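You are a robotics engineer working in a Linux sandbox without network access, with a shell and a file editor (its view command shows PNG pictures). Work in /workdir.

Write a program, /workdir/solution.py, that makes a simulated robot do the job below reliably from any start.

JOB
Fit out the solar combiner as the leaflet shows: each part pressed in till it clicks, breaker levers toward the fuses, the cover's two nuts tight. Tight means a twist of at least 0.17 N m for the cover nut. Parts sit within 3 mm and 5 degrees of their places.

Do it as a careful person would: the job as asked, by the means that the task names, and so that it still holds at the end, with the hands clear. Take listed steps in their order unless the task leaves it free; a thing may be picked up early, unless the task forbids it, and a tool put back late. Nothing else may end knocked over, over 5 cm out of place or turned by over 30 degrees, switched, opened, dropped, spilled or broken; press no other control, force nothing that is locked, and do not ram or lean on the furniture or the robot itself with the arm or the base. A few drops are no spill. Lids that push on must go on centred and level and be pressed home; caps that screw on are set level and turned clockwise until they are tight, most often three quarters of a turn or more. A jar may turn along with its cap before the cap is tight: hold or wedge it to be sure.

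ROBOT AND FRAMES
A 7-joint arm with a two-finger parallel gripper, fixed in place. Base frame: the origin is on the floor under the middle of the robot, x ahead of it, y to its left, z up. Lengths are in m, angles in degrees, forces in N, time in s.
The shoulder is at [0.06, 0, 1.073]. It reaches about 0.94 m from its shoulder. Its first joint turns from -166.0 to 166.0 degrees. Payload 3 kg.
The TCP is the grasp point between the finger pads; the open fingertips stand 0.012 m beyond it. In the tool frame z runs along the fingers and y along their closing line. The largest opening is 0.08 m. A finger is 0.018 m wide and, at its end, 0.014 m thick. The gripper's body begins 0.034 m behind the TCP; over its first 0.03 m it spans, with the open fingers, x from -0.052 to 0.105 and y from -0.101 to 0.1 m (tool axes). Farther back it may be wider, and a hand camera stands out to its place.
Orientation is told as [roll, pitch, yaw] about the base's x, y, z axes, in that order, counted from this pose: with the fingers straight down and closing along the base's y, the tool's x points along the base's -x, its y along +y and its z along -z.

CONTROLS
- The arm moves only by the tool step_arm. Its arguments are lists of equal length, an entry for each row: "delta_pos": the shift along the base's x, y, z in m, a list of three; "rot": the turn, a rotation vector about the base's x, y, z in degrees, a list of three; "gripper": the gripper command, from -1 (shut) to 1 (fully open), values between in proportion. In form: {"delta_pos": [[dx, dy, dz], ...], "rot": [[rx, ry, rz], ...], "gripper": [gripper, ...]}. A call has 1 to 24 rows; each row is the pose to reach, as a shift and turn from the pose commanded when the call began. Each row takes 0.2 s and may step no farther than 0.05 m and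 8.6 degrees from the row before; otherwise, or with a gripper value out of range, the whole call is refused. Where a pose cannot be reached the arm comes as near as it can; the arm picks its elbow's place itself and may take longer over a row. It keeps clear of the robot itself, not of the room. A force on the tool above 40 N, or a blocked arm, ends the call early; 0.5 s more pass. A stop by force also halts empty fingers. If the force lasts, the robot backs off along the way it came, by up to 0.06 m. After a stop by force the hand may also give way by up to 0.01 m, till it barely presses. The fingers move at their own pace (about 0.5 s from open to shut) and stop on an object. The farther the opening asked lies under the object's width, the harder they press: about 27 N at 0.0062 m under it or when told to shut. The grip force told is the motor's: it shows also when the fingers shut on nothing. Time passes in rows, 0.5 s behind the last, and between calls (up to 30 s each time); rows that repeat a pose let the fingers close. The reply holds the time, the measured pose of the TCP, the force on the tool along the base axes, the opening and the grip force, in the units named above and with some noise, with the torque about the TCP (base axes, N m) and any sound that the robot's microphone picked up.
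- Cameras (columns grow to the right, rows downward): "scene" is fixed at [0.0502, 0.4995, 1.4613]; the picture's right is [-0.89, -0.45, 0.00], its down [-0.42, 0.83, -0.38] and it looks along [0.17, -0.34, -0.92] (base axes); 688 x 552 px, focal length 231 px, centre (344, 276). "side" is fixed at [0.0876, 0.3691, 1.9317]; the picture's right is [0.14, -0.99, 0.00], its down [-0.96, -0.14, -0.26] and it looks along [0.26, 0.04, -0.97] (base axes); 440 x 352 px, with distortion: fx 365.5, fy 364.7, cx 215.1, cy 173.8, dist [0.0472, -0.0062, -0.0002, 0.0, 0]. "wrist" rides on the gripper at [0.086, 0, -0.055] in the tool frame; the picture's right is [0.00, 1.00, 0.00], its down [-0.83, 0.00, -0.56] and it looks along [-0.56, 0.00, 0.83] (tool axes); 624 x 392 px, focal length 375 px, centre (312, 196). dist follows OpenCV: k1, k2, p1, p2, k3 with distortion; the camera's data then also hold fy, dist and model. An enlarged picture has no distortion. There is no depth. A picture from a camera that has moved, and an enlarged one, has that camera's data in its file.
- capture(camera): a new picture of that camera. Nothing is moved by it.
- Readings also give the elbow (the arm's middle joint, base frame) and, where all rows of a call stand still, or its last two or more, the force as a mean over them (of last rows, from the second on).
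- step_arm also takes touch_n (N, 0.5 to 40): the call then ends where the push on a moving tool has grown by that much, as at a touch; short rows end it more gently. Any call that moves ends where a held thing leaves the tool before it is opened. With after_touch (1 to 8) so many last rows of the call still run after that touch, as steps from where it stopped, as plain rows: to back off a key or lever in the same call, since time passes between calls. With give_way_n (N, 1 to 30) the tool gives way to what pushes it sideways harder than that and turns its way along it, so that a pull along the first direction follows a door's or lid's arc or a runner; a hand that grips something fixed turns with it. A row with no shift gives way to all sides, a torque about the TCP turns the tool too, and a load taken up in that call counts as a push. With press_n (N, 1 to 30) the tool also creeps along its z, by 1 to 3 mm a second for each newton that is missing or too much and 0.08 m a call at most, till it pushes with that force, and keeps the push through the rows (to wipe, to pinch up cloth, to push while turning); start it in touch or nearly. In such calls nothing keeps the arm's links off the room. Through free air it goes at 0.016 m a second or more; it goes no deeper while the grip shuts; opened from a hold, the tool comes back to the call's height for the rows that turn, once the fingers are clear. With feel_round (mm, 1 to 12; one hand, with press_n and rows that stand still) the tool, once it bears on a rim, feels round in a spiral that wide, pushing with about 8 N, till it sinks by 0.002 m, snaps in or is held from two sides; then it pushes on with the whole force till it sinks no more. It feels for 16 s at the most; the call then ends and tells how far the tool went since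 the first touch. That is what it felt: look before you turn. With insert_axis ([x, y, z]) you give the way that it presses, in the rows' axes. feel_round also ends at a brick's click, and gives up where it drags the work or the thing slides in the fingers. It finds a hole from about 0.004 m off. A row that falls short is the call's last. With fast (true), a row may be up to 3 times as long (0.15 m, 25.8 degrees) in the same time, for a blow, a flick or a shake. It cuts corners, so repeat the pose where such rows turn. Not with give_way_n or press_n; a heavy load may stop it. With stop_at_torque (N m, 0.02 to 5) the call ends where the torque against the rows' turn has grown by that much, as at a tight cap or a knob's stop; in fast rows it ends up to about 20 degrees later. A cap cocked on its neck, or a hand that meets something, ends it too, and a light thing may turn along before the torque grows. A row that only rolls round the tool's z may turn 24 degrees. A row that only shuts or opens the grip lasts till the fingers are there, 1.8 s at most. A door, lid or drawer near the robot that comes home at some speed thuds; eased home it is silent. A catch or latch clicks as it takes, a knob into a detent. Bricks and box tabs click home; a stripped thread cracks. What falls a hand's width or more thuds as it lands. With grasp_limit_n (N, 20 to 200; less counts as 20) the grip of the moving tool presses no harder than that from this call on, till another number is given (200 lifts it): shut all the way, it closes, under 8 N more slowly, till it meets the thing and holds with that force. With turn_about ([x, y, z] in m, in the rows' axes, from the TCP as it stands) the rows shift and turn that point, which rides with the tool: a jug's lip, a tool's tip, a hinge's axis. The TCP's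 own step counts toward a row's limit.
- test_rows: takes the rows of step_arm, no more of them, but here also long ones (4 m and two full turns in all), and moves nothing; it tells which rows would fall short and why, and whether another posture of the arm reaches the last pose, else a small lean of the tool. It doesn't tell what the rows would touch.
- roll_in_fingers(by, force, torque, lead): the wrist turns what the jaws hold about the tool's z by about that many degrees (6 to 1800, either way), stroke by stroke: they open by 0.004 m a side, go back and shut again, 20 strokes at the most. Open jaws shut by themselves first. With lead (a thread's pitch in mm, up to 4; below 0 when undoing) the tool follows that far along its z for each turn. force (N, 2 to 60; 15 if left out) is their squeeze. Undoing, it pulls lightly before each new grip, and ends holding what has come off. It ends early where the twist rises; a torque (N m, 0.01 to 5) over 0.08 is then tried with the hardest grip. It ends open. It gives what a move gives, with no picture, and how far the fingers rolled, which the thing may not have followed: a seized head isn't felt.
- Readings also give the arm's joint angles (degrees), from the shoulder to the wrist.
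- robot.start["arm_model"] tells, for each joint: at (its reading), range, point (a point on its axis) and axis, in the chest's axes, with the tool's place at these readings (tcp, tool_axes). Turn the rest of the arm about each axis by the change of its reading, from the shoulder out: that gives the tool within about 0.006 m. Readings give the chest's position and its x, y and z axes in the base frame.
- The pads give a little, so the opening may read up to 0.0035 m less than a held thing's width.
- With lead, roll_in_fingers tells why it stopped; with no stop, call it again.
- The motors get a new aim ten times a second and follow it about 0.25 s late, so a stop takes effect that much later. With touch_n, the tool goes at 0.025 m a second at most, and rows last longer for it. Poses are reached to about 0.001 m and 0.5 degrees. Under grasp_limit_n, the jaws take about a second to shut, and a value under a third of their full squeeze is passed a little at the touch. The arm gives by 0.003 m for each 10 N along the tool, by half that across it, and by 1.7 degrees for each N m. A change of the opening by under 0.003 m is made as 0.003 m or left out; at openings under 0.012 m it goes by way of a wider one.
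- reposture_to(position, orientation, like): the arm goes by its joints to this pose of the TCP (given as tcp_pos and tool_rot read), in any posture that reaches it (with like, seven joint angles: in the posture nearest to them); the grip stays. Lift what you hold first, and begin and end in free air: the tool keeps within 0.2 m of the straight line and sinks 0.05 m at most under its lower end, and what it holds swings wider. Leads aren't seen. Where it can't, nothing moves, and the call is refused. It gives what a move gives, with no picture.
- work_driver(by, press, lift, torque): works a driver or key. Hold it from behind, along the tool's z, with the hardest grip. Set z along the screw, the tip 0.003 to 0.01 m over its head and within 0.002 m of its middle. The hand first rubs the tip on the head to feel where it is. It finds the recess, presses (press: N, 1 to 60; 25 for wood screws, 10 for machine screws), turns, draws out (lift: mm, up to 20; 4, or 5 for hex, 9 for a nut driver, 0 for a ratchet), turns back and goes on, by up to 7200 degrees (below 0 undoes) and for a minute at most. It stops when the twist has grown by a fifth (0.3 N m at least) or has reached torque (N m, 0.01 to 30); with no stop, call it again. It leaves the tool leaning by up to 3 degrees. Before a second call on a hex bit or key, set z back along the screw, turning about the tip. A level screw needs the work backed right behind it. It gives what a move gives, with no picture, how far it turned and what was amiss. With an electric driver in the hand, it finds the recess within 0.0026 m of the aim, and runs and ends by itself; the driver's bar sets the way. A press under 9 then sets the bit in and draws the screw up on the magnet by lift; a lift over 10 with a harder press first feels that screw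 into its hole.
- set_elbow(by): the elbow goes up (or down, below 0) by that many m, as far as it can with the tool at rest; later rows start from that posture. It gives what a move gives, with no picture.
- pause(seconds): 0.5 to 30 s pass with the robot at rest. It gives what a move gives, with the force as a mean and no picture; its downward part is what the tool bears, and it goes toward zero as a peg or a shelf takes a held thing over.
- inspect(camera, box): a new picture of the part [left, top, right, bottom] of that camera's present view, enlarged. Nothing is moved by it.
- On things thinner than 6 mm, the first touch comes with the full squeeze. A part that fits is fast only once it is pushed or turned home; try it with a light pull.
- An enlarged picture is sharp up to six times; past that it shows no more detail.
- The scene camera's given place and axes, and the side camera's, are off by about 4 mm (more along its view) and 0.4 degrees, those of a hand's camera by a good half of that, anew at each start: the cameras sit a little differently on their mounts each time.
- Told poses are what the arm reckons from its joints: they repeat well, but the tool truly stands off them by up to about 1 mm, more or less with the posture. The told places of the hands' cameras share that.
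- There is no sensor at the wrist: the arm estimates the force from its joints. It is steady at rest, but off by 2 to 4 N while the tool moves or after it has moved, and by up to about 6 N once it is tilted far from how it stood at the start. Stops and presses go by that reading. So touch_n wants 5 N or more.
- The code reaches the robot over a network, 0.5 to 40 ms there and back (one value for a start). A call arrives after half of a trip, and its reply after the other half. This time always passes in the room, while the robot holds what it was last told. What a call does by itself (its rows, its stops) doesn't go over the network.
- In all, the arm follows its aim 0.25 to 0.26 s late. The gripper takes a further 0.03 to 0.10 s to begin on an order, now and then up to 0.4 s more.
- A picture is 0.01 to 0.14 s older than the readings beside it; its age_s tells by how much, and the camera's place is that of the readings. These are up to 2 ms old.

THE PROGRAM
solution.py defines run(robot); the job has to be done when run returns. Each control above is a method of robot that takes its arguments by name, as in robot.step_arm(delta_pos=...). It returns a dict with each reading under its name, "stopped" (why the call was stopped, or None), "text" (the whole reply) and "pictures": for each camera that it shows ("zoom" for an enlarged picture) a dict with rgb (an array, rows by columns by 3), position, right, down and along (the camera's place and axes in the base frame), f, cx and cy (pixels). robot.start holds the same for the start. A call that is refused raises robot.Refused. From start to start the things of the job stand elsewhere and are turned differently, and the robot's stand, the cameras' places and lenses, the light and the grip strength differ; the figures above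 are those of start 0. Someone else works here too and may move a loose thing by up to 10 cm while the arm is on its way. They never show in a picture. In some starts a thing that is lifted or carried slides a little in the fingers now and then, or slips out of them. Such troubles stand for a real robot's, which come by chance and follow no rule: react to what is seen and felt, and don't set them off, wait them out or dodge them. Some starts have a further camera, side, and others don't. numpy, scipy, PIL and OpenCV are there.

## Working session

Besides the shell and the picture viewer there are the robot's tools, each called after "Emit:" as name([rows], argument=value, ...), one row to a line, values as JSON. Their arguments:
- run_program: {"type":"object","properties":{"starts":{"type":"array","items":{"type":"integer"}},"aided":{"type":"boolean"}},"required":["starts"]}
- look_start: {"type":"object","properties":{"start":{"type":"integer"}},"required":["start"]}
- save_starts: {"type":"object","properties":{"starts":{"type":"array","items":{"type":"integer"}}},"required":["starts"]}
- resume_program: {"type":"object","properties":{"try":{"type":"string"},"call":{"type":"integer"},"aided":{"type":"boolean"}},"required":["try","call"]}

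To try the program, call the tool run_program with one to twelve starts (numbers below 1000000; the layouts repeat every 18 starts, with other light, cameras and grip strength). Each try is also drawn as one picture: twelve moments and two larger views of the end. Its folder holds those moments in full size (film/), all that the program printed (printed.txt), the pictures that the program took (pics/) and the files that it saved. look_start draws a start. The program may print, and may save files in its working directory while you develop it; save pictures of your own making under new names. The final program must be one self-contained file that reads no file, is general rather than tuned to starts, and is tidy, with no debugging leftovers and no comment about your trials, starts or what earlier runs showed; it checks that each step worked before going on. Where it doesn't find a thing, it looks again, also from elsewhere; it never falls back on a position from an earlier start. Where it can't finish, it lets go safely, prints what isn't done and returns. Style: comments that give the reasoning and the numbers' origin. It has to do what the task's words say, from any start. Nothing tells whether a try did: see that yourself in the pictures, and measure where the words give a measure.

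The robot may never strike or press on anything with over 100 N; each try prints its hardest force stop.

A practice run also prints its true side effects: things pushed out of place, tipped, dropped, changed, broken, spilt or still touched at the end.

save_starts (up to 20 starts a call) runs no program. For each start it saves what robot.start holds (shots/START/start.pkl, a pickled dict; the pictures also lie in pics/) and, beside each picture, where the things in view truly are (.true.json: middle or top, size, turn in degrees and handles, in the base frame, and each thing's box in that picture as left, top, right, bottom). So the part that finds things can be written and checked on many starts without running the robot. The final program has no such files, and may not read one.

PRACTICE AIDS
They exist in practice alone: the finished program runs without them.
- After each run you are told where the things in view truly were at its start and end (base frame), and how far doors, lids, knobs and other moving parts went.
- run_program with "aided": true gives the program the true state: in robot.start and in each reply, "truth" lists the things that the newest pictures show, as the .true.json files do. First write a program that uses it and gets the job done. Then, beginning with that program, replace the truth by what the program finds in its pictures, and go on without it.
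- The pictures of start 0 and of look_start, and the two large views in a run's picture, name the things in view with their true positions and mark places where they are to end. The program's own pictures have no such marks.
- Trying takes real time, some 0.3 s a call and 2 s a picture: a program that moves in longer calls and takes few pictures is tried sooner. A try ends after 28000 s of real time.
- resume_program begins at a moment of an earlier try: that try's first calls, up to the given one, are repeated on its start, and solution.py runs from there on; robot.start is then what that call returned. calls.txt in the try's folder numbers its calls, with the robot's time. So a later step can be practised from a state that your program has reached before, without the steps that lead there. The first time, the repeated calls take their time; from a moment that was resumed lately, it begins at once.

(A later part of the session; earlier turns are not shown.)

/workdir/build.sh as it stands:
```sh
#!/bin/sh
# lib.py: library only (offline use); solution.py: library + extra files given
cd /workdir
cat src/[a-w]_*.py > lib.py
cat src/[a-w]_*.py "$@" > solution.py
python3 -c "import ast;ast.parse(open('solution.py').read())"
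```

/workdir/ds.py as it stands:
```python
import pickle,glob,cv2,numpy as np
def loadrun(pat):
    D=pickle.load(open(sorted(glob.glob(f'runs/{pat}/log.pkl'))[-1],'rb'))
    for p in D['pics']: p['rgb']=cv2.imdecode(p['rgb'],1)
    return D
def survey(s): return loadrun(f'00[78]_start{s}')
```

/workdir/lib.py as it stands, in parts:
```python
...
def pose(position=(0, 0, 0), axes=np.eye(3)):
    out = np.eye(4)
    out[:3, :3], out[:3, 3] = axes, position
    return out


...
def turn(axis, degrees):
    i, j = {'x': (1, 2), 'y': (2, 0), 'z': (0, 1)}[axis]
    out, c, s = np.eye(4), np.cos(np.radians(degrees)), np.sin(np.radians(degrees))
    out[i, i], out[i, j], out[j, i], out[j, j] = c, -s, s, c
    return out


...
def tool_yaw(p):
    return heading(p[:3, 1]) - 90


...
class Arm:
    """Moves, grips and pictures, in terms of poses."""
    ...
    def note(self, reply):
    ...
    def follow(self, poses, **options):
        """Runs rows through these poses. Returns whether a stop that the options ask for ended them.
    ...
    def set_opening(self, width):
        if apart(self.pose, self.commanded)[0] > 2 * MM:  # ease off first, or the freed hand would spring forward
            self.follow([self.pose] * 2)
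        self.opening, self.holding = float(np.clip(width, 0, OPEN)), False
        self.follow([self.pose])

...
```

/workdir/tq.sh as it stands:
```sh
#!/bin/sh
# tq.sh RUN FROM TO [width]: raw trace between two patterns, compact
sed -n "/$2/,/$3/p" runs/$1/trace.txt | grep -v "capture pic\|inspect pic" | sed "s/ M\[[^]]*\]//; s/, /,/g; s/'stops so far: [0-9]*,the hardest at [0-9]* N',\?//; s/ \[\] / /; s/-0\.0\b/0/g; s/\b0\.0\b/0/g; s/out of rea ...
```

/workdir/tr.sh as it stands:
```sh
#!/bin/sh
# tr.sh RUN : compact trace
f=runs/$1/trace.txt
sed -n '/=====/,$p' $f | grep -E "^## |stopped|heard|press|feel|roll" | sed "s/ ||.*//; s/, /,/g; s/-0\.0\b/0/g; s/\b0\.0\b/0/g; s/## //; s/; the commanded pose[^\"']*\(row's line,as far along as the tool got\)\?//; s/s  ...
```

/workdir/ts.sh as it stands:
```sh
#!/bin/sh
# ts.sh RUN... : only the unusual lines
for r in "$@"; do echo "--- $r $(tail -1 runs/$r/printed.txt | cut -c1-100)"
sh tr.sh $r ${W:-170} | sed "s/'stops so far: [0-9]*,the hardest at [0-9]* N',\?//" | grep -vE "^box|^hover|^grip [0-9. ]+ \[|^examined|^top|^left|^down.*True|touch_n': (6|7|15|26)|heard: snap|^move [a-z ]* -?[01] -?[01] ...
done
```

```bash
cd /workdir && cat pv.py fv.py fw.py; sh tq.sh 018_start16 "===== 3" "===== 4" 260 | head -70
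```

```text
# pv.py RUN i j k ... -> v/p.png montage of the run's pictures
import sys,numpy as np,cv2
from ds import loadrun
D=loadrun(sys.argv[1]); ims=[]
for a in sys.argv[2:]:
    im=D['pics'][int(a)]['rgb'][...,::-1].copy(); im=cv2.resize(im,(624,392)); cv2.putText(im,a,(5,20),0,.7,(0,255,255),2); ims.append(im)
n=2 if len(ims)<=4 else 3
while len(ims)%n and len(ims)>1: ims.append(ims[0]*0)
cv2.imwrite('v/p.png',np.vstack([np.hstack(ims[k:k+n]) for k in range(0,len(ims),n)]))
# fv.py RUN [list | fit indices...] : overlays of logged fits (green = after, red = before)
import sys
from t4 import *
def fitpic(D,f):
    p=D['pics'][f['pic']]; return Picture(p,D['mount'],None,[(fingers(p['width']),toolof(p))])
def overlay(P,sh,ats,size=(620,400),gamma=.7):
    pts=[P.project(apply(at,sh.point[sh.edges(at,P.eye)])) for at in ats]; a=np.vstack(pts); a=a[P.shows(a,-10)]
    lo,hi=a.min(0)-12,a.max(0)+12; k=min(size[0]/(hi-lo)[0],size[1]/(hi-lo)[1]); c=(lo+hi)/2
    M=np.array([[k,0,size[0]/2-k*c[0]],[0,k,size[1]/2-k*c[1]]])
    im=cv2.warpAffine((255*(P.rgb[...,::-1].clip(0,255)/255)**gamma).astype(np.uint8),M,size,flags=cv2.INTER_CUBIC)
    for q,col in zip(pts,[(0,255,0),(255,0,255)]):
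        for x,y in q*k+M[:,2]: cv2.circle(im,(round(x),round(y)),1,col,-1)
    return im
def sheet(ims,n=3):
    while len(ims)%n and len(ims)>n: ims.append(ims[0]*0)
    cv2.imwrite('v/p.png',np.vstack([np.hstack(ims[k:k+n]) for k in range(0,len(ims),n)]))
if __name__=='__main__':
    D=loadrun(sys.argv[1])
    if len(sys.argv)==2: print(' '.join(f"{i}:{f['what'][0]}{(f['kind'] or '')[-4:]}" for i,f in enumerate(D['fits']) if f['what']!='box'))
    else:
        ims=[]
        for i in map(int,sys.argv[2:]):
            f=D['fits'][i]; im=overlay(fitpic(D,f),KINDS[f['kind']].shape if f['kind'] else BOX,[f['after']]); cv2.putText(im,str(i),(5,20),0,.7,(0,255,255),2); ims.append(im)
        sheet(ims)
# fw.py RUN:idx ... overlays from several runs ; idx may be 'grip/comb/0' (nth match)
import sys
from fv import *
ims=[];C={}
for a in sys.argv[1:]:
    r,i=a.split(':'); D=C.get(r) or C.setdefault(r,loadrun(r))
    if '/' in i:
        w,k,n=i.split('/'); f=[f for f in D['fits'] if f['what']==w and k in (f['kind'] or '')][int(n)]
    else: f=D['fits'][int(i)]
    im=overlay(fitpic(D,f),KINDS[f['kind']].shape if f['kind'] else BOX,[f['after']],(520,340)); cv2.putText(im,a[4:],(5,20),0,.6,(0,255,255),2); ims.append(im)
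sheet(ims)
## ===== 3 breaker 363
[158] t287.2  (20,[-364.8,-172.4,96.5])  F[0.7,1.1,-0.4] w0.0796 g0.0  || p[0.1156,-0.5406,0.9579] r[-0.2,22.9,-80.3] j[-56,22,-30,106,8,77,-10]
[159] t288.1  (2,[-21.3,-0.8,0])  F[0.4,1.7,0.8] w0.0796 g0.1  || p[0.0946,-0.5414,0.9578] r[-0.1,23.8,-86.1] j[-58,23,-31,106,10,79,-8]
## examined breaker [(0.73,'T [0.4,0.7,0.2] z 0.777 tilt 0')]
## move breaker 0 0 45 True from [366.0,-117.0,37.0]
[161] t294.3  (20,[-0.8,8.1,-82.0])  F[1.4,0.8,-0.3] w0.0665 g0.0  || p[0.0933,-0.5329,0.8756] r[0.4,0.1,37.4] j[-72,16,-14,130,6,34,-128]
## hover (0.74,'[0.1,0.6,-0.2][0.4,-0.4,-0.1]','T [0.4,0.3,0.4] z 0.777 tilt 0')
[163] t297.9  (15,[0.8,-0.5,-75.0]) {'touch_n': 8} F[0.4,0.8,0.3] w0.0665 g0.0  || p[0.0943,-0.5338,0.8002] r[-0.1,0,37.5] j[-74,26,-11,129,12,25,-132]
[164] t299.4  (1,[0,0,0])  F[0.5,1.0,0.6] w0.0448 g30.7  || p[0.0943,-0.5337,0.8001] r[-0.1,0,37.5] j[-74,26,-11,129,12,25,-132]
[165] t300.7  (4,[0,0,25.0])  F[-0.2,1.9,-1.0] w0.0448 g31.4  || p[0.0943,-0.533,0.8258] r[-0.1,0,37.5] j[-73,23,-12,130,10,28,-131]
## grip 0.61 0.61  [-0.2,0,0][0.1,0.3,-0.3] T [0.2,-0.1,0.2] z 0.802 tilt 0
[167] t302.6  (14,[352.4,131.0,28.4])  F[-0.4,1.7,-0.2] w0.0 g0.0 ['stopped in row 5: the held thing left the tool] || p[0.1727,-0.5274,0.9011] r[-0.3,0.2,39.0] j[-66,13,-12,130,4,37,-120]
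## TROUBLE the part slipped out of the fingers
## LOST at [306.0,-65.0,100.0]
[168] t303.5  (1,[0,0,0])  F[0,1.5,-0.7] w0.006 g0.1  || p[0.173,-0.5273,0.9011] r[-0.3,0.2,39.1] j[-66,13,-12,130,4,37,-120]
[169] t305.1  (5,[0,0,70.0])  F[1.3,1.5,-0.7] w0.006 g0.0  || p[0.1726,-0.5272,0.9716] r[-0.4,0.2,39.1] j[-65,6,-13,128,2,47,-118]
[170] t310.1  (20,[0.6,-3.1,8.4])  F[-0.1,1.2,0.3] w0.0799 g0.1  || p[0.1732,-0.5305,0.9793] r[-0.1,24.1,-78.0] j[-58,20,-22,104,6,81,-5]
[172] t311.9  (6,[-17.9,84.0,-16.3])  F[1.2,1.3,0.2] w0.0799 g0.0  || p[0.1553,-0.4461,0.9632] r[0.3,0,-78.0] j[-55,-7,-23,144,-4,43,3]
[174] t314.5  (10,[78.8,-25.9,-0.2])  F[0.5,1.0,0.1] w0.0799 g0.1  || p[0.2344,-0.4725,0.9629] r[-0.4,0,-137.9] j[-52,1,-18,134,0,45,68]
[176] t323.6  (12,[-75.5,-1.5,-5.3])  F[0.9,1.2,0.7] w0.0799 g0.0  || p[0.1588,-0.4741,0.9581] r[0.3,24.1,-78.3] j[-58,12,-21,119,4,74,-3]
## examined breaker [(0.76,'T [0.5,0.3,-0.1] z 0.777 tilt 0')]
## move breaker 0 0 45 True from [273.0,-120.0,37.0]
[178] t329.9  (20,[-1.6,8.2,-74.2])  F[1.1,1.7,-0.2] w0.0669 g0.1  || p[0.1567,-0.4657,0.8834] r[-0.3,1.0,56.8] j[-63,7,-14,143,2,30,-137]
[179] t331.0  (3,[0.4,0.2,-7.3])  F[0,1.8,0.9] w0.0669 g0.0  || p[0.1572,-0.4659,0.876] r[0.2,-0.1,63.1] j[-69,8,-9,142,2,30,-143]
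## hover (0.76,'[0.2,0.6,-0.4][0.3,-0.3,-0.3]','T [0.6,-0.1,0.3] z 0.777 tilt 0')
[181] t334.9  (16,[0.3,0.2,-75.3]) {'touch_n': 8} F[0.8,1.4,0] w0.0669 g0.0  || p[0.1577,-0.4654,0.801] r[-0.1,0.1,63.1] j[-70,20,-7,141,7,19,-146]
[182] t336.3  (1,[0,0,0])  F[1.2,1.0,-0.3] w0.0445 g30.8  || p[0.1577,-0.4653,0.8009] r[-0.1,0.2,63.1] j[-70,20,-7,141,7,19,-146]
[183] t337.6  (4,[0,0.1,25.0])  F[0,1.6,-1.9] w0.0447 g31.6  || p[0.1577,-0.4652,0.8255] r[-0.1,0.1,63.1] j[-70,16,-8,142,5,22,-145]
## grip 0.67 0.67  [-0.2,0.2,-0.1][0.2,0.3,-0.1] T [0.3,0.7,0.6] z 0.802 tilt 0
[185] t340.1  (14,[288.9,63.2,28.9])  F[0.3,2.2,0.2] w0.0 g24.1 ['stopped in row 9: the held thing left the tool] || p[0.3773,-0.4337,0.9319] r[0.2,0.4,49.6] j[-52,9,-2,129,0,42,-103]
## TROUBLE the part slipped out of the fingers
## LOST at [96.0,13.0,130.0]
[186] t341.0  (1,[0,0,0])  F[0.8,2.0,0.9] w0.006 g0.0  || p[0.3773,-0.4335,0.9318] r[0.2,0.4,49.6] j[-52,9,-2,129,0,42,-103]
[187] t342.5  (5,[0,0,70.0])  F[1.5,1.4,-0.5] w0.006 g0.0  || p[0.377,-0.4336,1.0016] r[0.2,0.4,49.6] j[-51,3,-2,126,0,51,-103]
[188] t346.8  (18,[1.9,-2.5,-21.6])  F[1.4,1.4,-0.5] w0.08 g0.0  || p[0.3794,-0.4366,0.98] r[0,24.2,-54.1] j[-46,19,-9,105,2,81,-2]
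[190] t348.6  (6,[-51.1,69.6,-17.0])  F[1.2,1.8,0.1] w0.08 g0.0  || p[0.3281,-0.3662,0.9636] r[0.1,-0.2,-53.6] j[-45,-7,-9,144,-2,42,1]
[192] t351.2  (10,[-33.3,-76.5,-0.6])  F[0.6,2.0,0] w0.08 g0.0  || p[0.295,-0.4436,0.9626] r[0.1,-0.1,6.2] j[-46,1,-16,135,0,44,-69]
## HUNT breaker (0.69,'[149.3,-2.3,11.3][2.0,92.5,0.3]','T [2.7,-0.8,-1.0] z 0.749 tilt 90')
[194] t374.0  (13,[10.1,-50.4,-32.1])  F[0.3,1.1,0.1] w0.08 g0.1  || p[0.3049,-0.4935,0.9305] r[0,24.1,-63.6] j[-49,25,-16,104,6,76,-5]
## examined breaker [(0.58,'T [0.9,-0.3,-0.7] z 0.749 tilt 90')]
## move breaker 18 20 45 False from [188.0,-3.0,9.0]
[196] t383.7  (19,[-12.0,2.7,-98.0])  F[1.1,1.3,0.7] w0.0709 g0.1  || p[0.2931,-0.491,0.8328] r[-0.3,20.0,53.4] j[-52,22,-12,132,-38,22,-81]
## hover (0.68,'[1.6,0.5,-0.1][0.6,-2.0,-0.8]','T [1.0,-0.4,-0.5] z 0.749 tilt 90')
## two views 0.63 0.67 2.3
[198] t387.7  (16,[-7.9,-10.1,-74.4]) {'touch_n': 8} F[-0.4,2.0,2.9] w0.0708 g0.1 ["stopped in row 15: TOUCH] || p[0.2872,-0.5,0.7726] r[-0.5,20.0,52.8] j[-51,32,-15,128,-41,15,-76]
## TROUBLE the fingers met something on the way to the breaker
[199] t388.7  (1,[0,0,0])  F[-0.1,0.7,1.9] w0.0771 g0.2  || p[0.2872,-0.4994,0.7726] r[-0.3,20.0,52.9] j[-51,32,-15,128,-41,16,-76]
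[200] t390.2  (5,[0,0,70.0])  F[1.1,1.7,-0.7] w0.077 g0.1  || p[0.2867,-0.499,0.8422] r[-0.1,20.0,53.0] j[-53,21,-12,131,-37,23,-83]
[201] t394.6  (19,[-30.9,100.9,125.4])  F[0.3,1.2,-0.4] w0.08 g0.1  || p[0.2555,-0.3982,0.9673] r[0.1,0,-63.8] j[-52,-9,-12,146,-3,43,2]
[203] t403.4  (11,[-20.7,-86.9,-50.3])  F[0.8,0.9,0.5] w0.08 g0.1  || p[0.2348,-0.4848,0.9172] r[-0.1,0.1,-3.9] j[-53,8,-17,134,4,38,-69]
## examined breaker [(0.59,'T [1.5,-0.8,0.1] z 0.749 tilt 90')]
## NOPLAN breaker
[205] t407.9  (6,[-136.2,-63.1,37.7])  F[0.8,0.4,-0.2] w0.08 g0.1  || p[0.0985,-0.5481,0.9549] r[0.1,11.8,7.1] j[-59,10,-25,126,-11,46,-83]
## examined breaker [(0.65,'T [0,-0.4,0.2] z 0.777 tilt 0')]
## move breaker 0 0 18 True from [350.0,-86.0,37.0]
[207] t411.8  (10,[28.8,3.8,-80.1])  F[0.5,1.0,0.4] w0.04 g0.1  || p[0.1269,-0.5449,0.8746] r[0,0.2,-42.6] j[-62,19,-21,127,11,36,-48]
## hover (0.8,'[0,0.2,0.3][0.2,0.2,0.3]','T [-0.2,-0.5,-0.1] z 0.777 tilt 0')
[209] t415.5  (15,[0.3,0.4,-74.5]) {'touch_n': 8} F[1.0,0.5,0.4] w0.04 g0.0  || p[0.1283,-0.5439,0.7997] r[0,0.3,-42.5] j[-65,29,-17,126,17,27,-52]
[210] t416.4  (1,[0,0,0])  F[0,1.8,1.8] w0.0176 g30.6  || p[0.1279,-0.5442,0.8007] r[-0.3,-0.2,-42.5] j[-65,28,-17,126,17,27,-52]
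[211] t417.7  (4,[0,0.1,25.0])  F[1.0,1.0,-1.8] w0.0177 g30.5  || p[0.1276,-0.5434,0.8253] r[-0.2,-0.1,-42.5] j[-64,25,-18,127,15,29,-51]
## grip 0.82 0.82  [0.4,0.3,-0.4][0.5,-0.4,0.4] T [-0.1,-0.7,0.1] z 0.802 tilt 1
[213] t421.4  (15,[319.0,141.2,28.4])  F[0.8,1.2,-0.7] w0.0177 g30.9  || p[0.447,-0.4026,0.8534] r[0.8,0.5,-45.1] j[-35,22,-11,125,8,34,-7]
## grip 0.78 0.78  [0.4,-0.3,-0.2][0.1,-0.4,0.4] T [-0.3,0.1,-0.2] z 0.83 tilt 1
## box 0.89 [0.4,0.4,-0.2][0,0,-0.1]
[215] t422.6  (3,[-0.4,-0.3,-20.1])  F[0.6,1.4,-0.1] w0.0177 g31.3  || p[0.4463,-0.4032,0.8338] r[0.1,0.3,-45.1] j[-35,24,-11,125,9,32,-7]
[216] t423.3  (1,[0.3,0.3,-0.5])  F[0.2,1.4,-0.3] w0.0177 g31.0  || p[0.4467,-0.4031,0.8329] r[0.6,0.1,-45.6] j[-36,24,-10,125,9,31,-7]
[217] t424.0  (1,[-0.1,0.2,0.4])  F[0.4,1.0,-1.0] w0.0177 g30.4  || p[0.4465,-0.4022,0.8336] r[0.6,0.1,-45.6] j[-35,24,-10,125,9,31,-7]
[218] t424.7  (1,[0.1,-0.7,-0.3])  F[0.8,1.4,-1.6] w0.0177 g31.0  || p[0.4466,-0.4031,0.8333] r[0.3,-0.4,-45.1] j[-35,24,-10,126,9,30,-8]
## grip 0.81 0.81  [0.4,-0.1,-0.2][0.3,-0.5,0.2] T [-0.3,0.3,-0.1] z 0.81 tilt 0
## box 0.9 [0.4,0.7,-0.4][0,0,-0.1]
```

```bash
cd /workdir && sh tq.sh 018_start8 "===== 9" "===== 10" 330 | head -24; sh tq.sh 018_start8 "===== 13" "END" 420 | sed -n '18,40p'
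```

```text
## ===== 9 yellow fuse 473
[321] t521.7  (9,[-215.1,107.1,102.4])  F[-2.8,-1.0,0.8] w0.0797 g0.0  || p[0.0937,0.5168,0.9351] r[0,24.2,86.2] j[100,19,-15,112,4,74,-3]
## examined yellow fuse [(0.69,'T [-0.2,1.0,0.1] z 0.755 tilt 9')]
## move yellow fuse 0 0 51 False from [-237.0,-136.0,15.0]
[323] t527.5  (10,[-0.2,-9.6,-96.1])  F[-0.8,-1.2,2.2] w0.0727 g0.0  || p[0.0935,0.5068,0.8394] r[-0.1,0.1,135.3] j[95,17,-8,136,5,27,-52]
## hover (0.85,'[0.4,-0.8,-0.7][0,0,0.1]','T [0.2,0.1,0.8] z 0.755 tilt 9')
[325] t531.4  (16,[0.2,1.3,-76.1]) {'touch_n': 8} F[-1.0,-2.4,1.6] w0.0727 g0.0  || p[0.0939,0.5083,0.7625] r[-0.1,0.1,135.8] j[93,29,-5,133,8,18,-55]
[326] t532.2  (1,[0,0,0])  F[-1.6,-2.0,0.3] w0.05 g44.9 ['stopped in row 1: the force on the tool passed its limit at 40 N (the readings are from after the stop)] || p[0.0938,0.5082,0.7635] r[0.2,-0.2,135.9] j[92,29,-5,133,8,18,-56]
## TROUBLE stopped in row 1: the force on the tool passed its limit at 40 N (the readings are from after the stop)
[327] t533.5  (1,[0,0,0])  F[-2.2,-1.6,0.9] w0.056 g0.0 || p[0.0938,0.5087,0.7632] r[0.2,-0.2,135.8] j[92,29,-5,133,8,18,-56]
[328] t535.0  (5,[0,0,70.0])  F[-2.3,-0.7,0.7] w0.056 g0.0 || p[0.0945,0.5086,0.8334] r[0.2,-0.3,135.8] j[93,18,-6,135,5,26,-54]
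[329] t537.6  (10,[-7.6,-100.9,139.3])  F[-2.2,-1.2,1.5] w0.0799 g0.2 || p[0.0867,0.4076,0.9727] r[-0.1,0.2,86.2] j[95,-16,-9,152,-4,44,3]
[331] t541.8  (11,[62.2,64.2,-49.8])  F[-2.4,-2.5,1.8] w0.0799 g0.2 || p[0.1486,0.4722,0.9226] r[0.1,-0.3,146.3] j[94,2,-15,141,2,37,-68]
## examined yellow fuse [(0.73,'T [0.2,-0.8,0.2] z 0.755 tilt 9')]
## move yellow fuse 0 0 14 True from [-238.0,-134.0,15.0]
[333] t546.1  (14,[-54.2,36.5,-83.9])  F[-1.5,-1.2,1.7] w0.0361 g0.0 || p[0.0952,0.5087,0.839] r[0.1,0.2,-134.4] j[91,17,-5,135,3,27,-141]
## hover (0.77,'[0,0.6,-0.5][-0.3,0,-0.3]','T [0.2,-0.2,0.6] z 0.755 tilt 9')
[335] t550.0  (16,[-1.2,-0.4,-75.8]) {'touch_n': 8} F[-2.1,-1.5,3.4] w0.0361 g0.1 || p[0.0931,0.5085,0.7631] r[0,0.2,-134.4] j[91,29,-4,133,6,18,-144]
[336] t550.9  (1,[0,0,0])  F[-2.0,-0.7,1.9] w0.0126 g45.4 || p[0.0933,0.5085,0.7633] r[-0.2,-0.2,-134.4] j[91,29,-4,133,6,18,-144]
[337] t552.3  (4,[0.1,0,25.0])  F[-1.6,-1.5,1.1] w0.0125 g45.1 || p[0.0934,0.5079,0.7886] r[-0.2,-0.2,-134.4] j[91,25,-4,134,5,21,-143]
## grip 0.88 0.88  [0.4,0.1,-0.4][-0.6,0,0.2] T [0.8,0.6,0.7] z 0.78 tilt 12
[339] t557.1  (20,[182.8,-76.4,43.8])  F[-0.9,-1.0,0.4] w0.0125 g44.9 || p[0.2767,0.4313,0.8321] r[0.2,-0.4,93.4] j[101,19,-35,140,26,26,-48]
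[340] t559.4  (9,[54.8,-44.0,-15.5])  F[-0.8,-2.3,1.2] w0.0125 g44.6 || p[0.3307,0.3878,0.8161] r[0,-0.4,44.5] j[103,24,-43,140,38,26,-17]
## grip 0.89 0.89  [0.5,0.2,0.1][-0.6,0,0.3] T [-0.4,0.1,0.6] z 0.808 tilt 13
[438] t703.0  (1,[0.3,0,0])  F[-1.6,-2.0,1.6] w0.0207 g45.0 || p[0.2854,0.5081,0.8759] r[0.2,-1.6,-164.7] j[50,19,15,125,-6,38,-125]
[439] t703.7  (1,[0.1,-0.1,0])  F[-1.4,-1.5,1.5] w0.0207 g45.1 || p[0.2856,0.5083,0.8756] r[-0.3,-2.1,-165.2] j[50,19,16,125,-6,37,-126]
## grip 0.77 0.77  [0.1,-0.2,0][0.9,1.2,0] T [0.3,-0.1,0.5] z 0.868 tilt 2
## box 0 [0,0,0][0,0,0]
[441] t704.5  (1,[-0.4,-0.2,-1.9])  F[-0.1,-2.1,1.9] w0.0207 g44.9 || p[0.2856,0.5081,0.8741] r[-0.3,-1.3,-164.7] j[50,19,15,126,-6,36,-125]
[442] t705.3  (1,[-0.4,0,-0.4])  F[-1.4,-1.3,1.7] w0.0207 g44.2 || p[0.2856,0.5082,0.8739] r[0.2,-1.3,-165.2] j[51,20,15,125,-7,37,-124]
[443] t706.0  (1,[-0.4,-0.1,-0.2])  F[-0.7,-1.9,0.9] w0.0207 g45.0 || p[0.2846,0.508,0.8741] r[-0.3,-1.8,-165.2] j[50,19,16,126,-6,37,-125]
[444] t706.8  (1,[0.6,0.1,-0.4])  F[-0.7,-1.5,1.0] w0.0207 g44.8 || p[0.2858,0.508,0.8729] r[-0.3,-1.8,-164.7] j[50,20,16,125,-6,37,-126]
[445] t708.4  (13,[-0.6,0.1,-24.2]) {'touch_n': 7} F[-0.9,-2.0,1.9] w0.0206 g44.8 ["stopped in row 6: TOUCH] || p[0.285,0.5079,0.8657] r[-0.2,-1.3,-164.7] j[50,20,15,126,-7,36,-125]
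## down [0.2,0,5.0][0,0.2,0.3] False
[446] t769.3 roll_in_fingers  {'by': 1080,'force': 15,'torque': 0.24,'lead': 1.0} F[-1.2,-1.4,1.5] w0.0339 g0.0 ['fingers rolled: 1080.0','strokes: 7'] || p[0.2846,0.5076,0.8631] r[0.7,1.7,14.4] j[67,20,-1,126,4,35,49]
[447] t829.5 roll_in_fingers  {'by': 1080,'force': 15,'torque': 0.24,'lead': 1.0} F[-1.4,-1.0,1.5] w0.0329 g0.2 ['fingers rolled: 980.0','strokes: 6'] || p[0.2845,0.5074,0.8612] r[-0.9,1.3,-66.0] j[91,22,-24,126,18,35,119]
[448] t852.0 roll_in_fingers  {'by': 1080,'force': 15,'torque': 0.24,'lead': 1.0} F[-1.5,-1.5,2.2] w0.0329 g0.2 ['fingers rolled: 112.0','strokes: 3','stopped: the twist at the wrist rose to the torque asked for'] || p[0.2844,0.5079,0.8607] r[1.2,-0.1,56.6] j[62,20,4,126,0,33,9]
[449] t899.3 roll_in_fingers  {'by': 1080,'force': 15,'torque': 0.24,'lead': 1.0} F[-0.2,1.1,0.5] w0.0209 g16.6 ['fingers rolled: 311.0','strokes: 8','stopped: the arm has no room for the strokes'] || p[0.2845,0.507,0.8627] r[-0.9,0.7,-95.0] j[135,55,-73,121,67,60,120]
[450] t914.0 roll_in_fingers  {'by': 1080,'force': 15,'torque': 0.24,'lead': 1.0} F[0.3,0.9,0.5] w0.0209 g17.5 ['fingers rolled: 0','strokes: 3','stopped: the arm has no room for the strokes'] || p[0.2845,0.5069,0.8627] r[-0.6,0.7,-94.9] j[135,55,-73,122,66,60,120]
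[451] t928.7 roll_in_fingers  {'by': 1080,'force': 15,'torque': 0.24,'lead': 1.0} F[-1.6,0.1,1.0] w0.0209 g17.6 ['fingers rolled: 0','strokes: 3','stopped: the arm has no room for the strokes'] || p[0.2845,0.5069,0.8627] r[-0.4,0.6,-94.8] j[135,56,-73,122,66,60,120]
[452] t929.6  (1,[0,0,0])  F[-0.9,0.6,0.7] w0.0318 g0.1 || p[0.2845,0.5069,0.8627] r[-0.4,0.6,-94.8] j[135,56,-73,122,66,60,120]
[453] t930.4  (5,[0,0,60.0])  F[-1.1,0.3,0.7] w0.0318 g0.1 ["OOR: row 1 (row 1: the arm would meet the robot's body; short by 0.012 m and 0 degrees)",] || p[0.2845,0.5069,0.8627] r[-0.4,0.6,-94.8] j[135,56,-73,122,66,60,120]
[454] t931.2 set_elbow  {'by': 0.15} F[-0.9,0.6,0.5] w0.0318 g0.2 ['OOR: row 1',] || p[0.2845,0.5069,0.8627] r[-0.4,0.6,-94.8] j[135,56,-73,122,66,60,120]
[455] t932.0  (4,[0,0,60.0])  F[-0.9,0.6,0.4] w0.0318 g0.0 ["OOR: row 1 (row 1: the arm would meet the robot's body; short by 0.024 m and 0 degrees)",] || p[0.2845,0.5069,0.8627] r[-0.4,0.6,-94.8] j[135,56,-73,122,66,60,120]
## TROUBLE the hand stopped 24 mm and 0 degrees short
[456] t932.7  (1,[0,0,0])  F[-1.1,0.5,0.5] w0.0378 g0.0 || p[0.2845,0.5069,0.8627] r[-0.4,0.6,-94.8] j[135,56,-73,122,66,60,120]
[457] t933.4  (5,[0,0,70.0])  F[-1.0,0.5,0.5] w0.0378 g0.1 ["OOR: row 1 (row 1: the arm would meet the robot's body; short by 0.014 m and 0 degrees)",] || p[0.2845,0.5069,0.8627] r[-0.4,0.6,-94.8] j[135,56,-73,122,66,60,120]
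```

```bash
cd /workdir && for r in runs/017_* runs/018_*; do echo "$r slips $(grep -c 'slipped out' $r/trace.txt) slid $(grep -c SLID $r/trace.txt) moved $(grep -c 'missed the\|not where it was' $r/trace.txt) trouble $(grep -c TROUBLE $r/trace.txt)"; done; sh ts.sh 018_start2 018_start4 018_start5 018_start9 018_start11 018_start12 018_start14 018_start15 | grep -v "two views\|roll_in\|^down\|: down\|^FELT\|press_n"
```

```text
runs/017_start0 slips 1 slid 2 moved 2 trouble 3
runs/017_start1 slips 0 slid 1 moved 0 trouble 0
runs/017_start10 slips 0 slid 7 moved 2 trouble 3
runs/017_start11 slips 0 slid 0 moved 0 trouble 8
runs/017_start12 slips 0 slid 2 moved 0 trouble 8
runs/017_start13 slips 0 slid 0 moved 1 trouble 8
runs/017_start2 slips 0 slid 5 moved 0 trouble 0
runs/017_start3 slips 0 slid 3 moved 2 trouble 11
runs/017_start5 slips 6 slid 0 moved 1 trouble 9
runs/017_start6 slips 0 slid 1 moved 1 trouble 1
runs/017_start7 slips 0 slid 1 moved 0 trouble 0
runs/017_start8 slips 2 slid 0 moved 0 trouble 9
runs/018_start11 slips 0 slid 1 moved 1 trouble 1
runs/018_start12 slips 0 slid 1 moved 1 trouble 1
runs/018_start14 slips 0 slid 2 moved 0 trouble 0
runs/018_start15 slips 3 slid 1 moved 0 trouble 3
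runs/018_start16 slips 2 slid 0 moved 0 trouble 12
runs/018_start17 slips 0 slid 0 moved 0 trouble 8
runs/018_start2 slips 0 slid 2 moved 0 trouble 0
runs/018_start3 slips 0 slid 0 moved 0 trouble 8
runs/018_start4 slips 0 slid 4 moved 1 trouble 1
runs/018_start5 slips 1 slid 2 moved 1 trouble 2
runs/018_start8 slips 0 slid 0 moved 0 trouble 9
runs/018_start9 slips 0 slid 3 moved 0 trouble 0
--- 018_start2 done 676
grip 0.7 0.81 SLID [0.1,0,4.3][0,-2.5,-0.2] T [-0.2,4.3,-1.0] z 0.773 tilt 90
grip 0.75 0.89 SLID [-1.3,-0.2,0.3][-0.4,4.1,-0.2] T [0.6,0.2,1.0] z 0.82 tilt 0
--- 018_start4 done 894
grip 0.31 0.85 SLID [1.6,-2.4,0.3][-10.1,-0.6,0.6] T [0,-0.1,0.1] z 0.773 tilt 90
grip 0.69 0.8 SLID [-0.9,-0.1,0.2][0,-2.8,0] T [1.6,-0.1,0.8] z 0.821 tilt 2
grip 0.73 0.87 SLID [0,3.5,-4.7][1.4,-0.1,0.1] T [-0.8,5.5,3.8] z 0.771 tilt 90
11 fuse guard 722: move fuse guard 30 30 66 False from [-303.0,143.0,26.0]
12 clear cover 752: move clear cover -21 -20 30 True from [380.0,131.0,84.0]
TROUBLE the fingers missed the clear cover
move clear cover -31 -30 30 False from [353.0,201.0,84.0]
grip 0.8 0.93 SLID [2.6,-0.3,-0.7][-0.1,-1.3,-0.2] T [0.3,0.6,0.9] z 0.811 tilt 0
--- 018_start5 done 910
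TROUBLE the fingers missed the red plug
grip 0.58 0.71 SLID [-5.2,0,2.3][0,4.1,0.1] T [-0.4,-1.5,-2.1] z 0.774 tilt 90
LAYDOWN 69 [594.0,317.5,740.7][2.7,4.6,-59.9]
3 breaker 399: [194] t342.0  (15,[188.5,322.2,29.1])  z0.8553 F[1.1,-1.5,1.5] w0.0 g26.3 ['heard: thud','row 14: the held thing left the tool']
TROUBLE the part slipped out of the fingers
LOST at [24.0,41.0,54.0]
HUNT breaker (0.55,'[44.8,34.3,35.6][-7.1,87.8,6.5]','T [1.1,-0.2,1.1] z 0.778 tilt 87')
ROOM breaker inf
move breaker 1 0 44 False from [81.0,40.0,37.0]
move breaker -20 70 45 False from [-311.0,35.0,9.0]
grip 0.42 0.88 SLID [0.3,-1.0,-3.3][-3.3,-0.1,0] T [0,1.6,0.6] z 0.827 tilt 2
12 clear cover 782: ROOM cover nut inf
--- 018_start9 done 884
grip 0.83 0.95 SLID [-0.3,-0.1,1.3][0.2,-2.3,0.1] T [0.4,1.6,0.7] z 0.792 tilt 0
grip 0.56 0.76 SLID [-2.8,0.4,-1.4][-0.4,9.2,-0.3] T [0,1.4,0.8] z 0.771 tilt 90
LAYDOWN 0 [501.2,-113.8,746.3][-73.5,-62.9,62.1]
14 cover nut 799: move cover nut 20 20 22 False from [-355.0,143.0,12.0]
grip 0.6 0.7 SLID [-2.3,-1.6,-4.7][1.9,-3.2,0.1] T [-3.6,-1.4,4.6] z 0.771 tilt 2
--- 018_start11 done 676
11 fuse guard 487: move fuse guard -10 -10 66 False from [-309.0,189.0,25.0]
grip 0.75 0.88 SLID [1.7,0,3.9][0.2,-3.7,0.3] T [0.2,1.4,-3.4] z 0.79 tilt 0
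move fuse guard 10 10 49 True from [-355.0,110.0,25.0]
14 cover nut 608: TROUBLE the fingers missed the cover nut
--- 018_start12 done 768
grip 0.82 0.97 SLID [0.2,0.1,0.5][0.1,2.2,0] T [1.7,-0.2,0.7] z 0.793 tilt 0
7 blue fuse 484: NOPLAN blue fuse
11 fuse guard 568: move fuse guard -30 -30 49 False from [-308.0,83.0,25.0]
move fuse guard -10 -10 49 True from [-250.0,80.0,26.0]
12 clear cover 601: ROOM cover nut inf
move cover nut 20 20 22 False from [-89.0,156.0,12.0]
TROUBLE the clear cover is not where it was
13 cover nut 651: move cover nut -10 -10 22 False from [-346.0,-20.0,11.0]
--- 018_start14 done 635
grip 0.51 0.98 SLID [0,-17.3,1.6][-46.9,0,-0.1] T [-1.5,5.7,-1.2] z 0.771 tilt 90
LAYDOWN 48 [542.8,138.9,745.8][-51.8,-89.7,91.4]
grip 0.67 0.83 SLID [0,-0.6,-0.3][-1.4,0,0] T [-0.1,-1.6,0.4] z 0.772 tilt 90
--- 018_start15 done 951
[83] t171.1  (10,[-59.4,-22.5,-5.7])  z0.8328 F[0.8,-0.1,0.3] w0.0 g29.7 ['row 7: the held thing left the tool']
TROUBLE the part slipped out of the fingers
LOST at [-225.0,15.0,88.0]
4 breaker 444: [216] t390.4  (13,[2.4,258.8,29.1])  z0.8879 F[0.5,-2.1,-1.3] w0.0 g30.0 ['row 4: the held thing left the tool']
TROUBLE the part slipped out of the fingers
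LOST at [187.0,-85.0,87.0]
[254] t462.5  (12,[19.4,232.7,28.7])  z0.9007 F[1.3,-0.3,2.4] w0.0 g29.3 ['row 5: the held thing left the tool']
TROUBLE the part slipped out of the fingers
LOST at [170.0,-62.0,100.0]
HUNT breaker (np.float64(0.43),'[204.9,-86.6,12.3][-18.4,90.0,18.0]','T [2.6,0.6,-2.5] z 0.749 tilt 90')
move breaker 0 0 44 False from [241.0,-71.0,9.0]
move breaker 55 -35 45 False from [320.0,-130.0,9.0]
grip 0.83 0.93 SLID [0,3.3,-4.0][3.1,0.1,-0.1] T [4.1,-2.2,2.5] z 0.767 tilt 95
11 fuse guard 766: move fuse guard 30 30 66 False from [-308.0,180.0,26.0]
12 clear cover 791: ROOM cover nut inf
move cover nut 0 0 22 False from [-21.0,148.0,12.0]
13 cover nut 821: move cover nut -20 -20 22 False from [-36.0,-150.0,12.0]
```

```bash
cd /workdir && for s in 3 17; do grep -m1 "^## box" runs/018_start$s/trace.txt | sed "s/.*\] \[(/[(/; s/np.float64//g" | cut -c1-700; sed -n '1,/=====/p' runs/018_start$s/trace.txt | grep -c "pic"; done; sh tq.sh 018_start17 "===== 12" "===== 14" 120 | grep "^##" | head -20; grep "roll_in" -B2 -A1 runs/018_start9/trace.txt | sed "s/ ||.*//" | cut -c1-220; cat ds.py | head -30; cat t29.py
```

```text
[('fuse guard', 0.78), ('clear cover', 0.7), ('fuse board', 0.66), ('red plug', 0.61), ('red plug', 0.69), ('green plug', 0.65), ('breaker', 0.59), ('breaker', 0.65), ('breaker', 0.75), ('blue fuse', 0.67), ('blue fuse', 0.72), ('yellow fuse', 0.6), ('yellow fuse', 0.59), ('comb bar', 0.64), ('cover nut', 0.73), ('cover nut', (0.6))]
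9
[('fuse guard', 0.73), ('clear cover', 0.66), ('fuse board', 0.67), ('red plug', 0.64), ('red plug', 0.53), ('green plug', 0.64), ('breaker', 0.64), ('breaker', 0.78), ('breaker', 0.66), ('blue fuse', 0.45), ('blue fuse', 0.72), ('yellow fuse', 0.66), ('yellow fuse', 0.59), ('cover nut', 0.81), ('cover nut', (0.35)), ('comb bar', 0.56), ('cover nut', 0.63), ('cover nut', 0.39)]
13
## ===== 12 clear cover 658
## examined clear cover [(0.63,'T [-1.8,0.2,0.5] z 0.787 tilt 0')]
## move clear cover 1 0 30 True from [371.0,57.0,83.0]
## hover (0.84,'[2.4,-1.2,1.0][-1.1,-1.1,0.3]','T [-0.3,-0.1,-0.5] z 0.787 tilt 0')
## two views 0.7 0.71 0.6
## grip 0.84 0.84  [0.7,0.1,0][0.3,-0.1,0.1] T [-0.6,-0.4,-0.3] z 0.812 tilt 0
## grip 0.81 0.81  [0.2,0.1,0][0.2,0.1,0.1] T [-0.2,-0.2,-0.1] z 0.848 tilt 0
## box 0 [0,0,0][0,0,0]
## grip 0.81 0.81  [0.3,0.2,0.1][0.2,0.1,0.1] T [-0.6,0.2,-0.2] z 0.827 tilt 0
## box 0 [0,0,0][0,0,0]
## down [-0.2,0.3,0.6][-0.1,0,0] False
## left T [0.2,-0.4,0.2] z 0.814 tilt 0
## ===== 13 cover nut 672
## examined cover nut [(0.7,'T [0,-0.3,0.3] z 0.752 tilt 0')]
## NOPLAN cover nut
## examined cover nut [(0.69,'T [-0.6,0.1,0.2] z 0.752 tilt 0')]
## move cover nut -1 0 22 True from [-64.0,-169.0,12.0]
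## hover (0.73,'[-0.2,0.2,-0.1][0.1,-0.1,0]','T [-0.3,0.2,0.3] z 0.752 tilt 0')
## grip 0.76 0.76  [-0.2,0,0][-0.5,1.5,0] T [0,-0.3,0.2] z 0.777 tilt 0
## grip 0.82 0.82  [0.2,-0.4,-0.2][-0.9,1.4,0] T [0.7,-0.1,0.3] z 0.888 tilt 2
[490] t815.5  (13, [0.2, -1.0, -25.5]) {'touch_n': 7} z0.8661 F[-2.5, 1.6, 1.1] M[-0.13, -0.22, -0.04] w0.0206 g33.9 ["stopped in row 6: the force on the tool changed by as much as was asked; the commanded pose now lies 
## down [0.7, 0.2, 4.8][-0.0, 0.3, -0.0] False
[491] t875.6 roll_in_fingers  {'by': 1080, 'force': 15, 'torque': 0.24, 'lead': 1.0} z0.8644 F[-0.6, 1.6, -0.4] M[-0.19, -0.08, -0.02] w0.0328 g0.0 ['fingers rolled: 1080.0', 'strokes: 7']
[492] t934.9 roll_in_fingers  {'by': 1080, 'force': 15, 'torque': 0.24, 'lead': 1.0} z0.8612 F[0.1, 1.0, 0.0] M[0.02, 0.07, 0.16] w0.0328 g0.0 ['fingers rolled: 980.0', 'strokes: 6']
[493] t957.0 roll_in_fingers  {'by': 1080, 'force': 15, 'torque': 0.24, 'lead': 1.0} z0.8614 F[0.5, 0.2, 0.1] M[-0.05, 0.13, 0.06] w0.0329 g0.0 ['fingers rolled: 111.0', 'strokes: 3', 'stopped: the twist at the wrist ros
[494] t967.6 roll_in_fingers  {'by': 1080, 'force': 15, 'torque': 0.24, 'lead': 1.0} z0.8615 F[-0.7, 0.9, 1.2] M[-0.08, -0.05, 0.02] w0.0329 g0.0 ['fingers rolled: 2.0', 'strokes: 2', 'stopped: the twist at the wrist ros
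[495] t968.4  (1, [0.0, 0.0, 0.0])  z0.8614 F[-0.6, 0.8, 1.1] M[-0.08, -0.04, 0.02] w0.0329 g0.1 
--
[536] t1034.5  (13, [-0.1, -0.5, -24.8]) {'touch_n': 7} z0.8664 F[-0.3, 1.8, 1.8] M[-0.09, -0.06, -0.02] w0.0206 g34.2 ["stopped in row 7: the force on the tool changed by as much as was asked; the commanded pose now lie
## down [0.2, -0.0, 4.8][-0.1, 0.2, 0.3] False
[537] t1095.4 roll_in_fingers  {'by': 1080, 'force': 15, 'torque': 0.24, 'lead': 1.0} z0.8652 F[-1.0, 0.9, 0.0] M[-0.01, -0.23, -0.04] w0.0328 g0.0 ['fingers rolled: 1080.0', 'strokes: 7']
[538] t1154.9 roll_in_fingers  {'by': 1080, 'force': 15, 'torque': 0.24, 'lead': 1.0} z0.8643 F[-0.7, 1.2, 0.4] M[-0.24, -0.16, 0.03] w0.0327 g0.1 ['fingers rolled: 980.0', 'strokes: 6']
[539] t1185.9 roll_in_fingers  {'by': 1080, 'force': 15, 'torque': 0.24, 'lead': 1.0} z0.8641 F[-1.7, 0.6, 0.9] M[-0.04, -0.32, 0.09] w0.0334 g0.0 ['fingers rolled: 117.0', 'strokes: 4', 'stopped: the twist at the wrist 
[540] t1228.2 roll_in_fingers  {'by': 1080, 'force': 15, 'torque': 0.24, 'lead': 1.0} z0.8653 F[0.6, 0.5, 2.1] M[-0.08, 0.02, 0.09] w0.0334 g0.1 ['fingers rolled: 174.0', 'strokes: 6', 'stopped: the twist at the wrist ro
[541] t1229.0  (1, [0.0, 0.0, 0.0])  z0.8653 F[0.6, 0.5, 1.8] M[-0.07, 0.02, 0.09] w0.0334 g0.1 
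import pickle,glob,cv2,numpy as np
def loadrun(pat):
    D=pickle.load(open(sorted(glob.glob(f'runs/{pat}/log.pkl'))[-1],'rb'))
    for p in D['pics']: p['rgb']=cv2.imdecode(p['rgb'],1)
    return D
def survey(s): return loadrun(f'00[78]_start{s}')
import sys; a=sys.argv[1:]; sys.argv=['x','0']
exec(open('t9.py').read())
s=13; B=bench_from_truth(s); PL=Planner(Chain(start(s)),B); PL.free_spots(STEPS[6].kind,B.box[:3,3],PL.obstacles())
for st in STEPS[:14]:
    th=next(t for t in B.things if t.kind is st.kind); B.things.remove(th); th.at=B.box@st.seats[0]; B.fitted.append(th)
st=STEPS[14]; th=next(t for t in B.things if t.kind is st.kind); K=st.kind
th.at=at=pose((.583,.681,.74)); now=PL.obstacles(th)
print((inverse(B.box)@B.leaflet)[:3,3],gap(K.bulk,at,LEAFLET,B.leaflet))
print(PL.next_move(th,st))
for lean in (-20,-25,-30,-35,-40,20,25,30,40,50):
  row=[]
  for yaw in range(-30,331,30):
    tool=tool_pose((.583,.681,.758),yaw+52.5,lean); 
    if PL.chain.solve(tool) is None: continue
    row.append((yaw,round(PL.room(tool,.03,now)/MM),round(lowest(BODY,tool)/MM),PL.strain(tool,now) is not None,PL.strain(raised(tool,.075),now) is not None,PL.strain(tool@shift(z=-.075),now) is not None))
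  print(lean,row)
for lean,yaw in ((-30,-30),(25,180),(30,180)):
    tool=tool_pose((.583,.681,.758),yaw+52.5,lean); j=PL.chain.solve(tool); _,p,_=PL.chain.forward(j); fa=np.linspace(p[5],p[3],8)
    print(j.round(),(apply(inverse(B.box),p[[3,5,6]])/MM).round().tolist(),[round(sh.distance(apply(inverse(a),fa)).min()/MM) for sh,a in now])
```

```bash
cd /workdir && sed -n '444,450p' runs/018_start8/calls.txt | cut -c1-150; cat > src/e6.py <<'E'
def run(robot):
    def yaw():
        r=robot.capture(camera='wrist'); return [(t['yaw'],t['centre'][2]) for t in r['truth'] if 'nut' in t['name'] and t['centre'][2]>.8]
    arm=Arm.__new__(Arm); arm.robot=robot; arm.clicked=arm.holding=False
    r=robot.pause(seconds=0.5); arm.note(r); arm.opening=arm.width
    def back():
        for _ in range(2):
            by=arm.joints[6]+60
            arm.follow([arm.pose@turn('z',-by*k/10) for k in range(1,11)]); arm.note(robot.set_elbow(by=.15))
    print(yaw()); back(); print(arm.joints)
    # slow ramp with the hardest grip
    arm.set_opening(0); r=robot.pause(seconds=.5); m0=r['moment'][2]; out=[]
    for k in range(12):
        arm.follow([arm.pose@turn('z',1.5)]); r=robot.pause(seconds=.5); out.append((round(tool_yaw(arm.pose),1),r['moment'][2],yaw()[0][0]))
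    print(m0,r['grip_force'],out)
    arm.set_opening(.033); print(robot.pause(seconds=.5)['moment'],yaw())
    for tq in (.3,.4,.6):
        back(); r=arm.note(robot.roll_in_fingers(by=120,force=15,torque=tq,lead=1.0)); arm.opening=max(arm.width,.033)
        print(tq,[l for l in r['text'].split('\n') if l.split(':')[0] in('stopped','heard','fingers rolled','strokes')],yaw())
E
./build.sh src/e6.py
```

```text
444 706.8 s step_arm
445 708.4 s step_arm
446 769.3 s roll_in_fingers
447 829.5 s roll_in_fingers
448 852.0 s roll_in_fingers
449 899.3 s roll_in_fingers
450 914.0 s roll_in_fingers
```

Emit:
resume_program(try="018_start8", call=448, aided=true)

```text
start 8: the program ran to its end; ended at 932 s after 65 calls; force stops 1, the hardest at 40 N; side effects: none; picture: runs/019_start8/film.png
truly, at the start (base frame, m): clear cover middle [0.644, 0.236, 0.787], turned -31.0 degrees; blue string fuse middle [0.008, 0.592, 0.755], turned -44.0 degrees; yellow string fuse middle [0.037, 0.564, 0.755], turned -44.0 degrees; yellow string fuse middle [0.094, 0.508, 0.755], turned -44.0 degrees; blue string fuse middle [0.065, 0.536, 0.755], turned -44.0 degrees; fuse guard middle [0.092, 0.821, 0.766], turned 111.0 degrees; red surge plug middle [0.245, 0.759, 0.749], turned 71.0 degrees; circuit breaker middle [0.402, 0.173, 0.777], turned -57.0 degrees; green surge plug middle [-0.069, 0.709, 0.749], turned -5.0 degrees; circuit breaker middle [0.485, 0.122, 0.777], turned -41.0 degrees; red surge plug middle [0.406, 0.595, 0.749], turned -64.0 degrees; circuit breaker middle [0.524, 0.059, 0.777], turned -49.0 degrees; comb bar middle [0.192, 0.665, 0.746], turned -106.0 degrees; cover nut middle [0.285, 0.639, 0.752], turned -5.0 degrees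; cover nut middle [0.076, 0.707, 0.752], turned -36.0 degrees; leaflet middle [0.528, 0.686, 0.873], turned -46.0 degrees
truly, at the end (base frame, m): clear cover middle [0.357, 0.435, 0.814], turned 135.0 degrees; blue string fuse middle [0.354, 0.364, 0.767], turned 135.0 degrees; yellow string fuse middle [0.309, 0.41, 0.767], turned 135.0 degrees; yellow string fuse middle [0.332, 0.387, 0.767], turned 135.0 degrees; blue string fuse middle [0.287, 0.433, 0.767], turned 135.0 degrees; fuse guard middle [0.32, 0.398, 0.772], turned 135.0 degrees; red surge plug middle [0.368, 0.48, 0.783], turned -45.0 degrees; circuit breaker middle [0.433, 0.416, 0.793], turned -45.0 degrees; green surge plug middle [0.354, 0.495, 0.783], turned -45.0 degrees; circuit breaker middle [0.418, 0.431, 0.793], turned -45.0 degrees; red surge plug middle [0.338, 0.511, 0.783], turned -45.0 degrees; circuit breaker middle [0.402, 0.446, 0.793], turned -45.0 degrees; comb bar middle [0.439, 0.453, 0.813], turned -46.0 degrees; cover nut middle [0.284, 0.508, 0.852], turned -172.0 degrees; cover nut middle [0.076, 0.707, 0.752], turned -36.0 degrees; fuse board middle [0.069, 0.531, 0.749], turned -45.0 degrees
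[(-166.0, 0.852)]
[ 48.4  20.9  17.2 126.4  -8.9  33.6 -59.4]
-0.29 45.0 [(-229.4, -0.11, -166.0), (-231.0, -0.16, -166.0), (-232.8, -0.11, -167.0), (-234.3, -0.16, -167.0), (-235.8, -0.14, -167.0), (-237.6, -0.12, -167.0), (-238.7, -0.09, -167.0), (-240.1, -0.1, -167.0), (-241.6, -0.04, -167.0), (-243.0, -0.07, -168.0), (-244.6, -0.04, -169.0), (-245.9, 0.05, -170.0)]
[0.2, -0.26, -0.1] [(-170.0, 0.852)]
0.3 ['fingers rolled: 120.0', 'strokes: 2'] [(-171.0, 0.852)]
0.4 ['fingers rolled: 120.0', 'strokes: 2'] [(-171.0, 0.852)]
0.6 ['fingers rolled: 120.0', 'strokes: 2'] [(-172.0, 0.852)]
```

```bash
cd /workdir && cat > src/e6.py <<'E'
def run(robot):
    def yaw():
        r=robot.capture(camera='wrist'); return [(t['yaw'],t['centre'][2]) for t in r['truth'] if 'nut' in t['name'] and t['centre'][2]>.8]
    arm=Arm.__new__(Arm); arm.robot=robot; arm.clicked=arm.holding=False
    r=robot.pause(seconds=0.5); arm.note(r); arm.opening=arm.width
    def back():
        for _ in range(3):
            by=np.clip(arm.joints[6]+120,-150,150)
            arm.follow([arm.pose@turn('z',-by*k/10) for k in range(1,11)]); arm.note(robot.set_elbow(by=.15))
    print(yaw()); back(); print(arm.joints)
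    arm.set_opening(0); out=[]
    for k in range(30):
        a=15 if k<3 else 4
        r=arm.note(robot.step_arm(delta_pos=[[0,0,0]]*2,rot=[[0,0,-a/2],[0,0,-a]],gripper=[-1,-1])); out.append(f"{tool_yaw(arm.pose):.0f}/{r['moment'][2]}/{yaw()[0][0]:.0f}"+('H' if 'heard' in r['text'] else ''))
    print(r['grip_force'],' '.join(out)); print(robot.pause(seconds=5)['moment'])
    arm.set_opening(.033); print(robot.pause(seconds=.5)['moment'],yaw())
    for k in range(3):
        r=arm.note(robot.step_arm(delta_pos=[[0,0,0]]*2,rot=[[0,0,-2],[0,0,-4]],gripper=[-.17,-.17])); print(r['moment'][2],end=' ')
E
./build.sh src/e6.py
```

```text
(no output)
```

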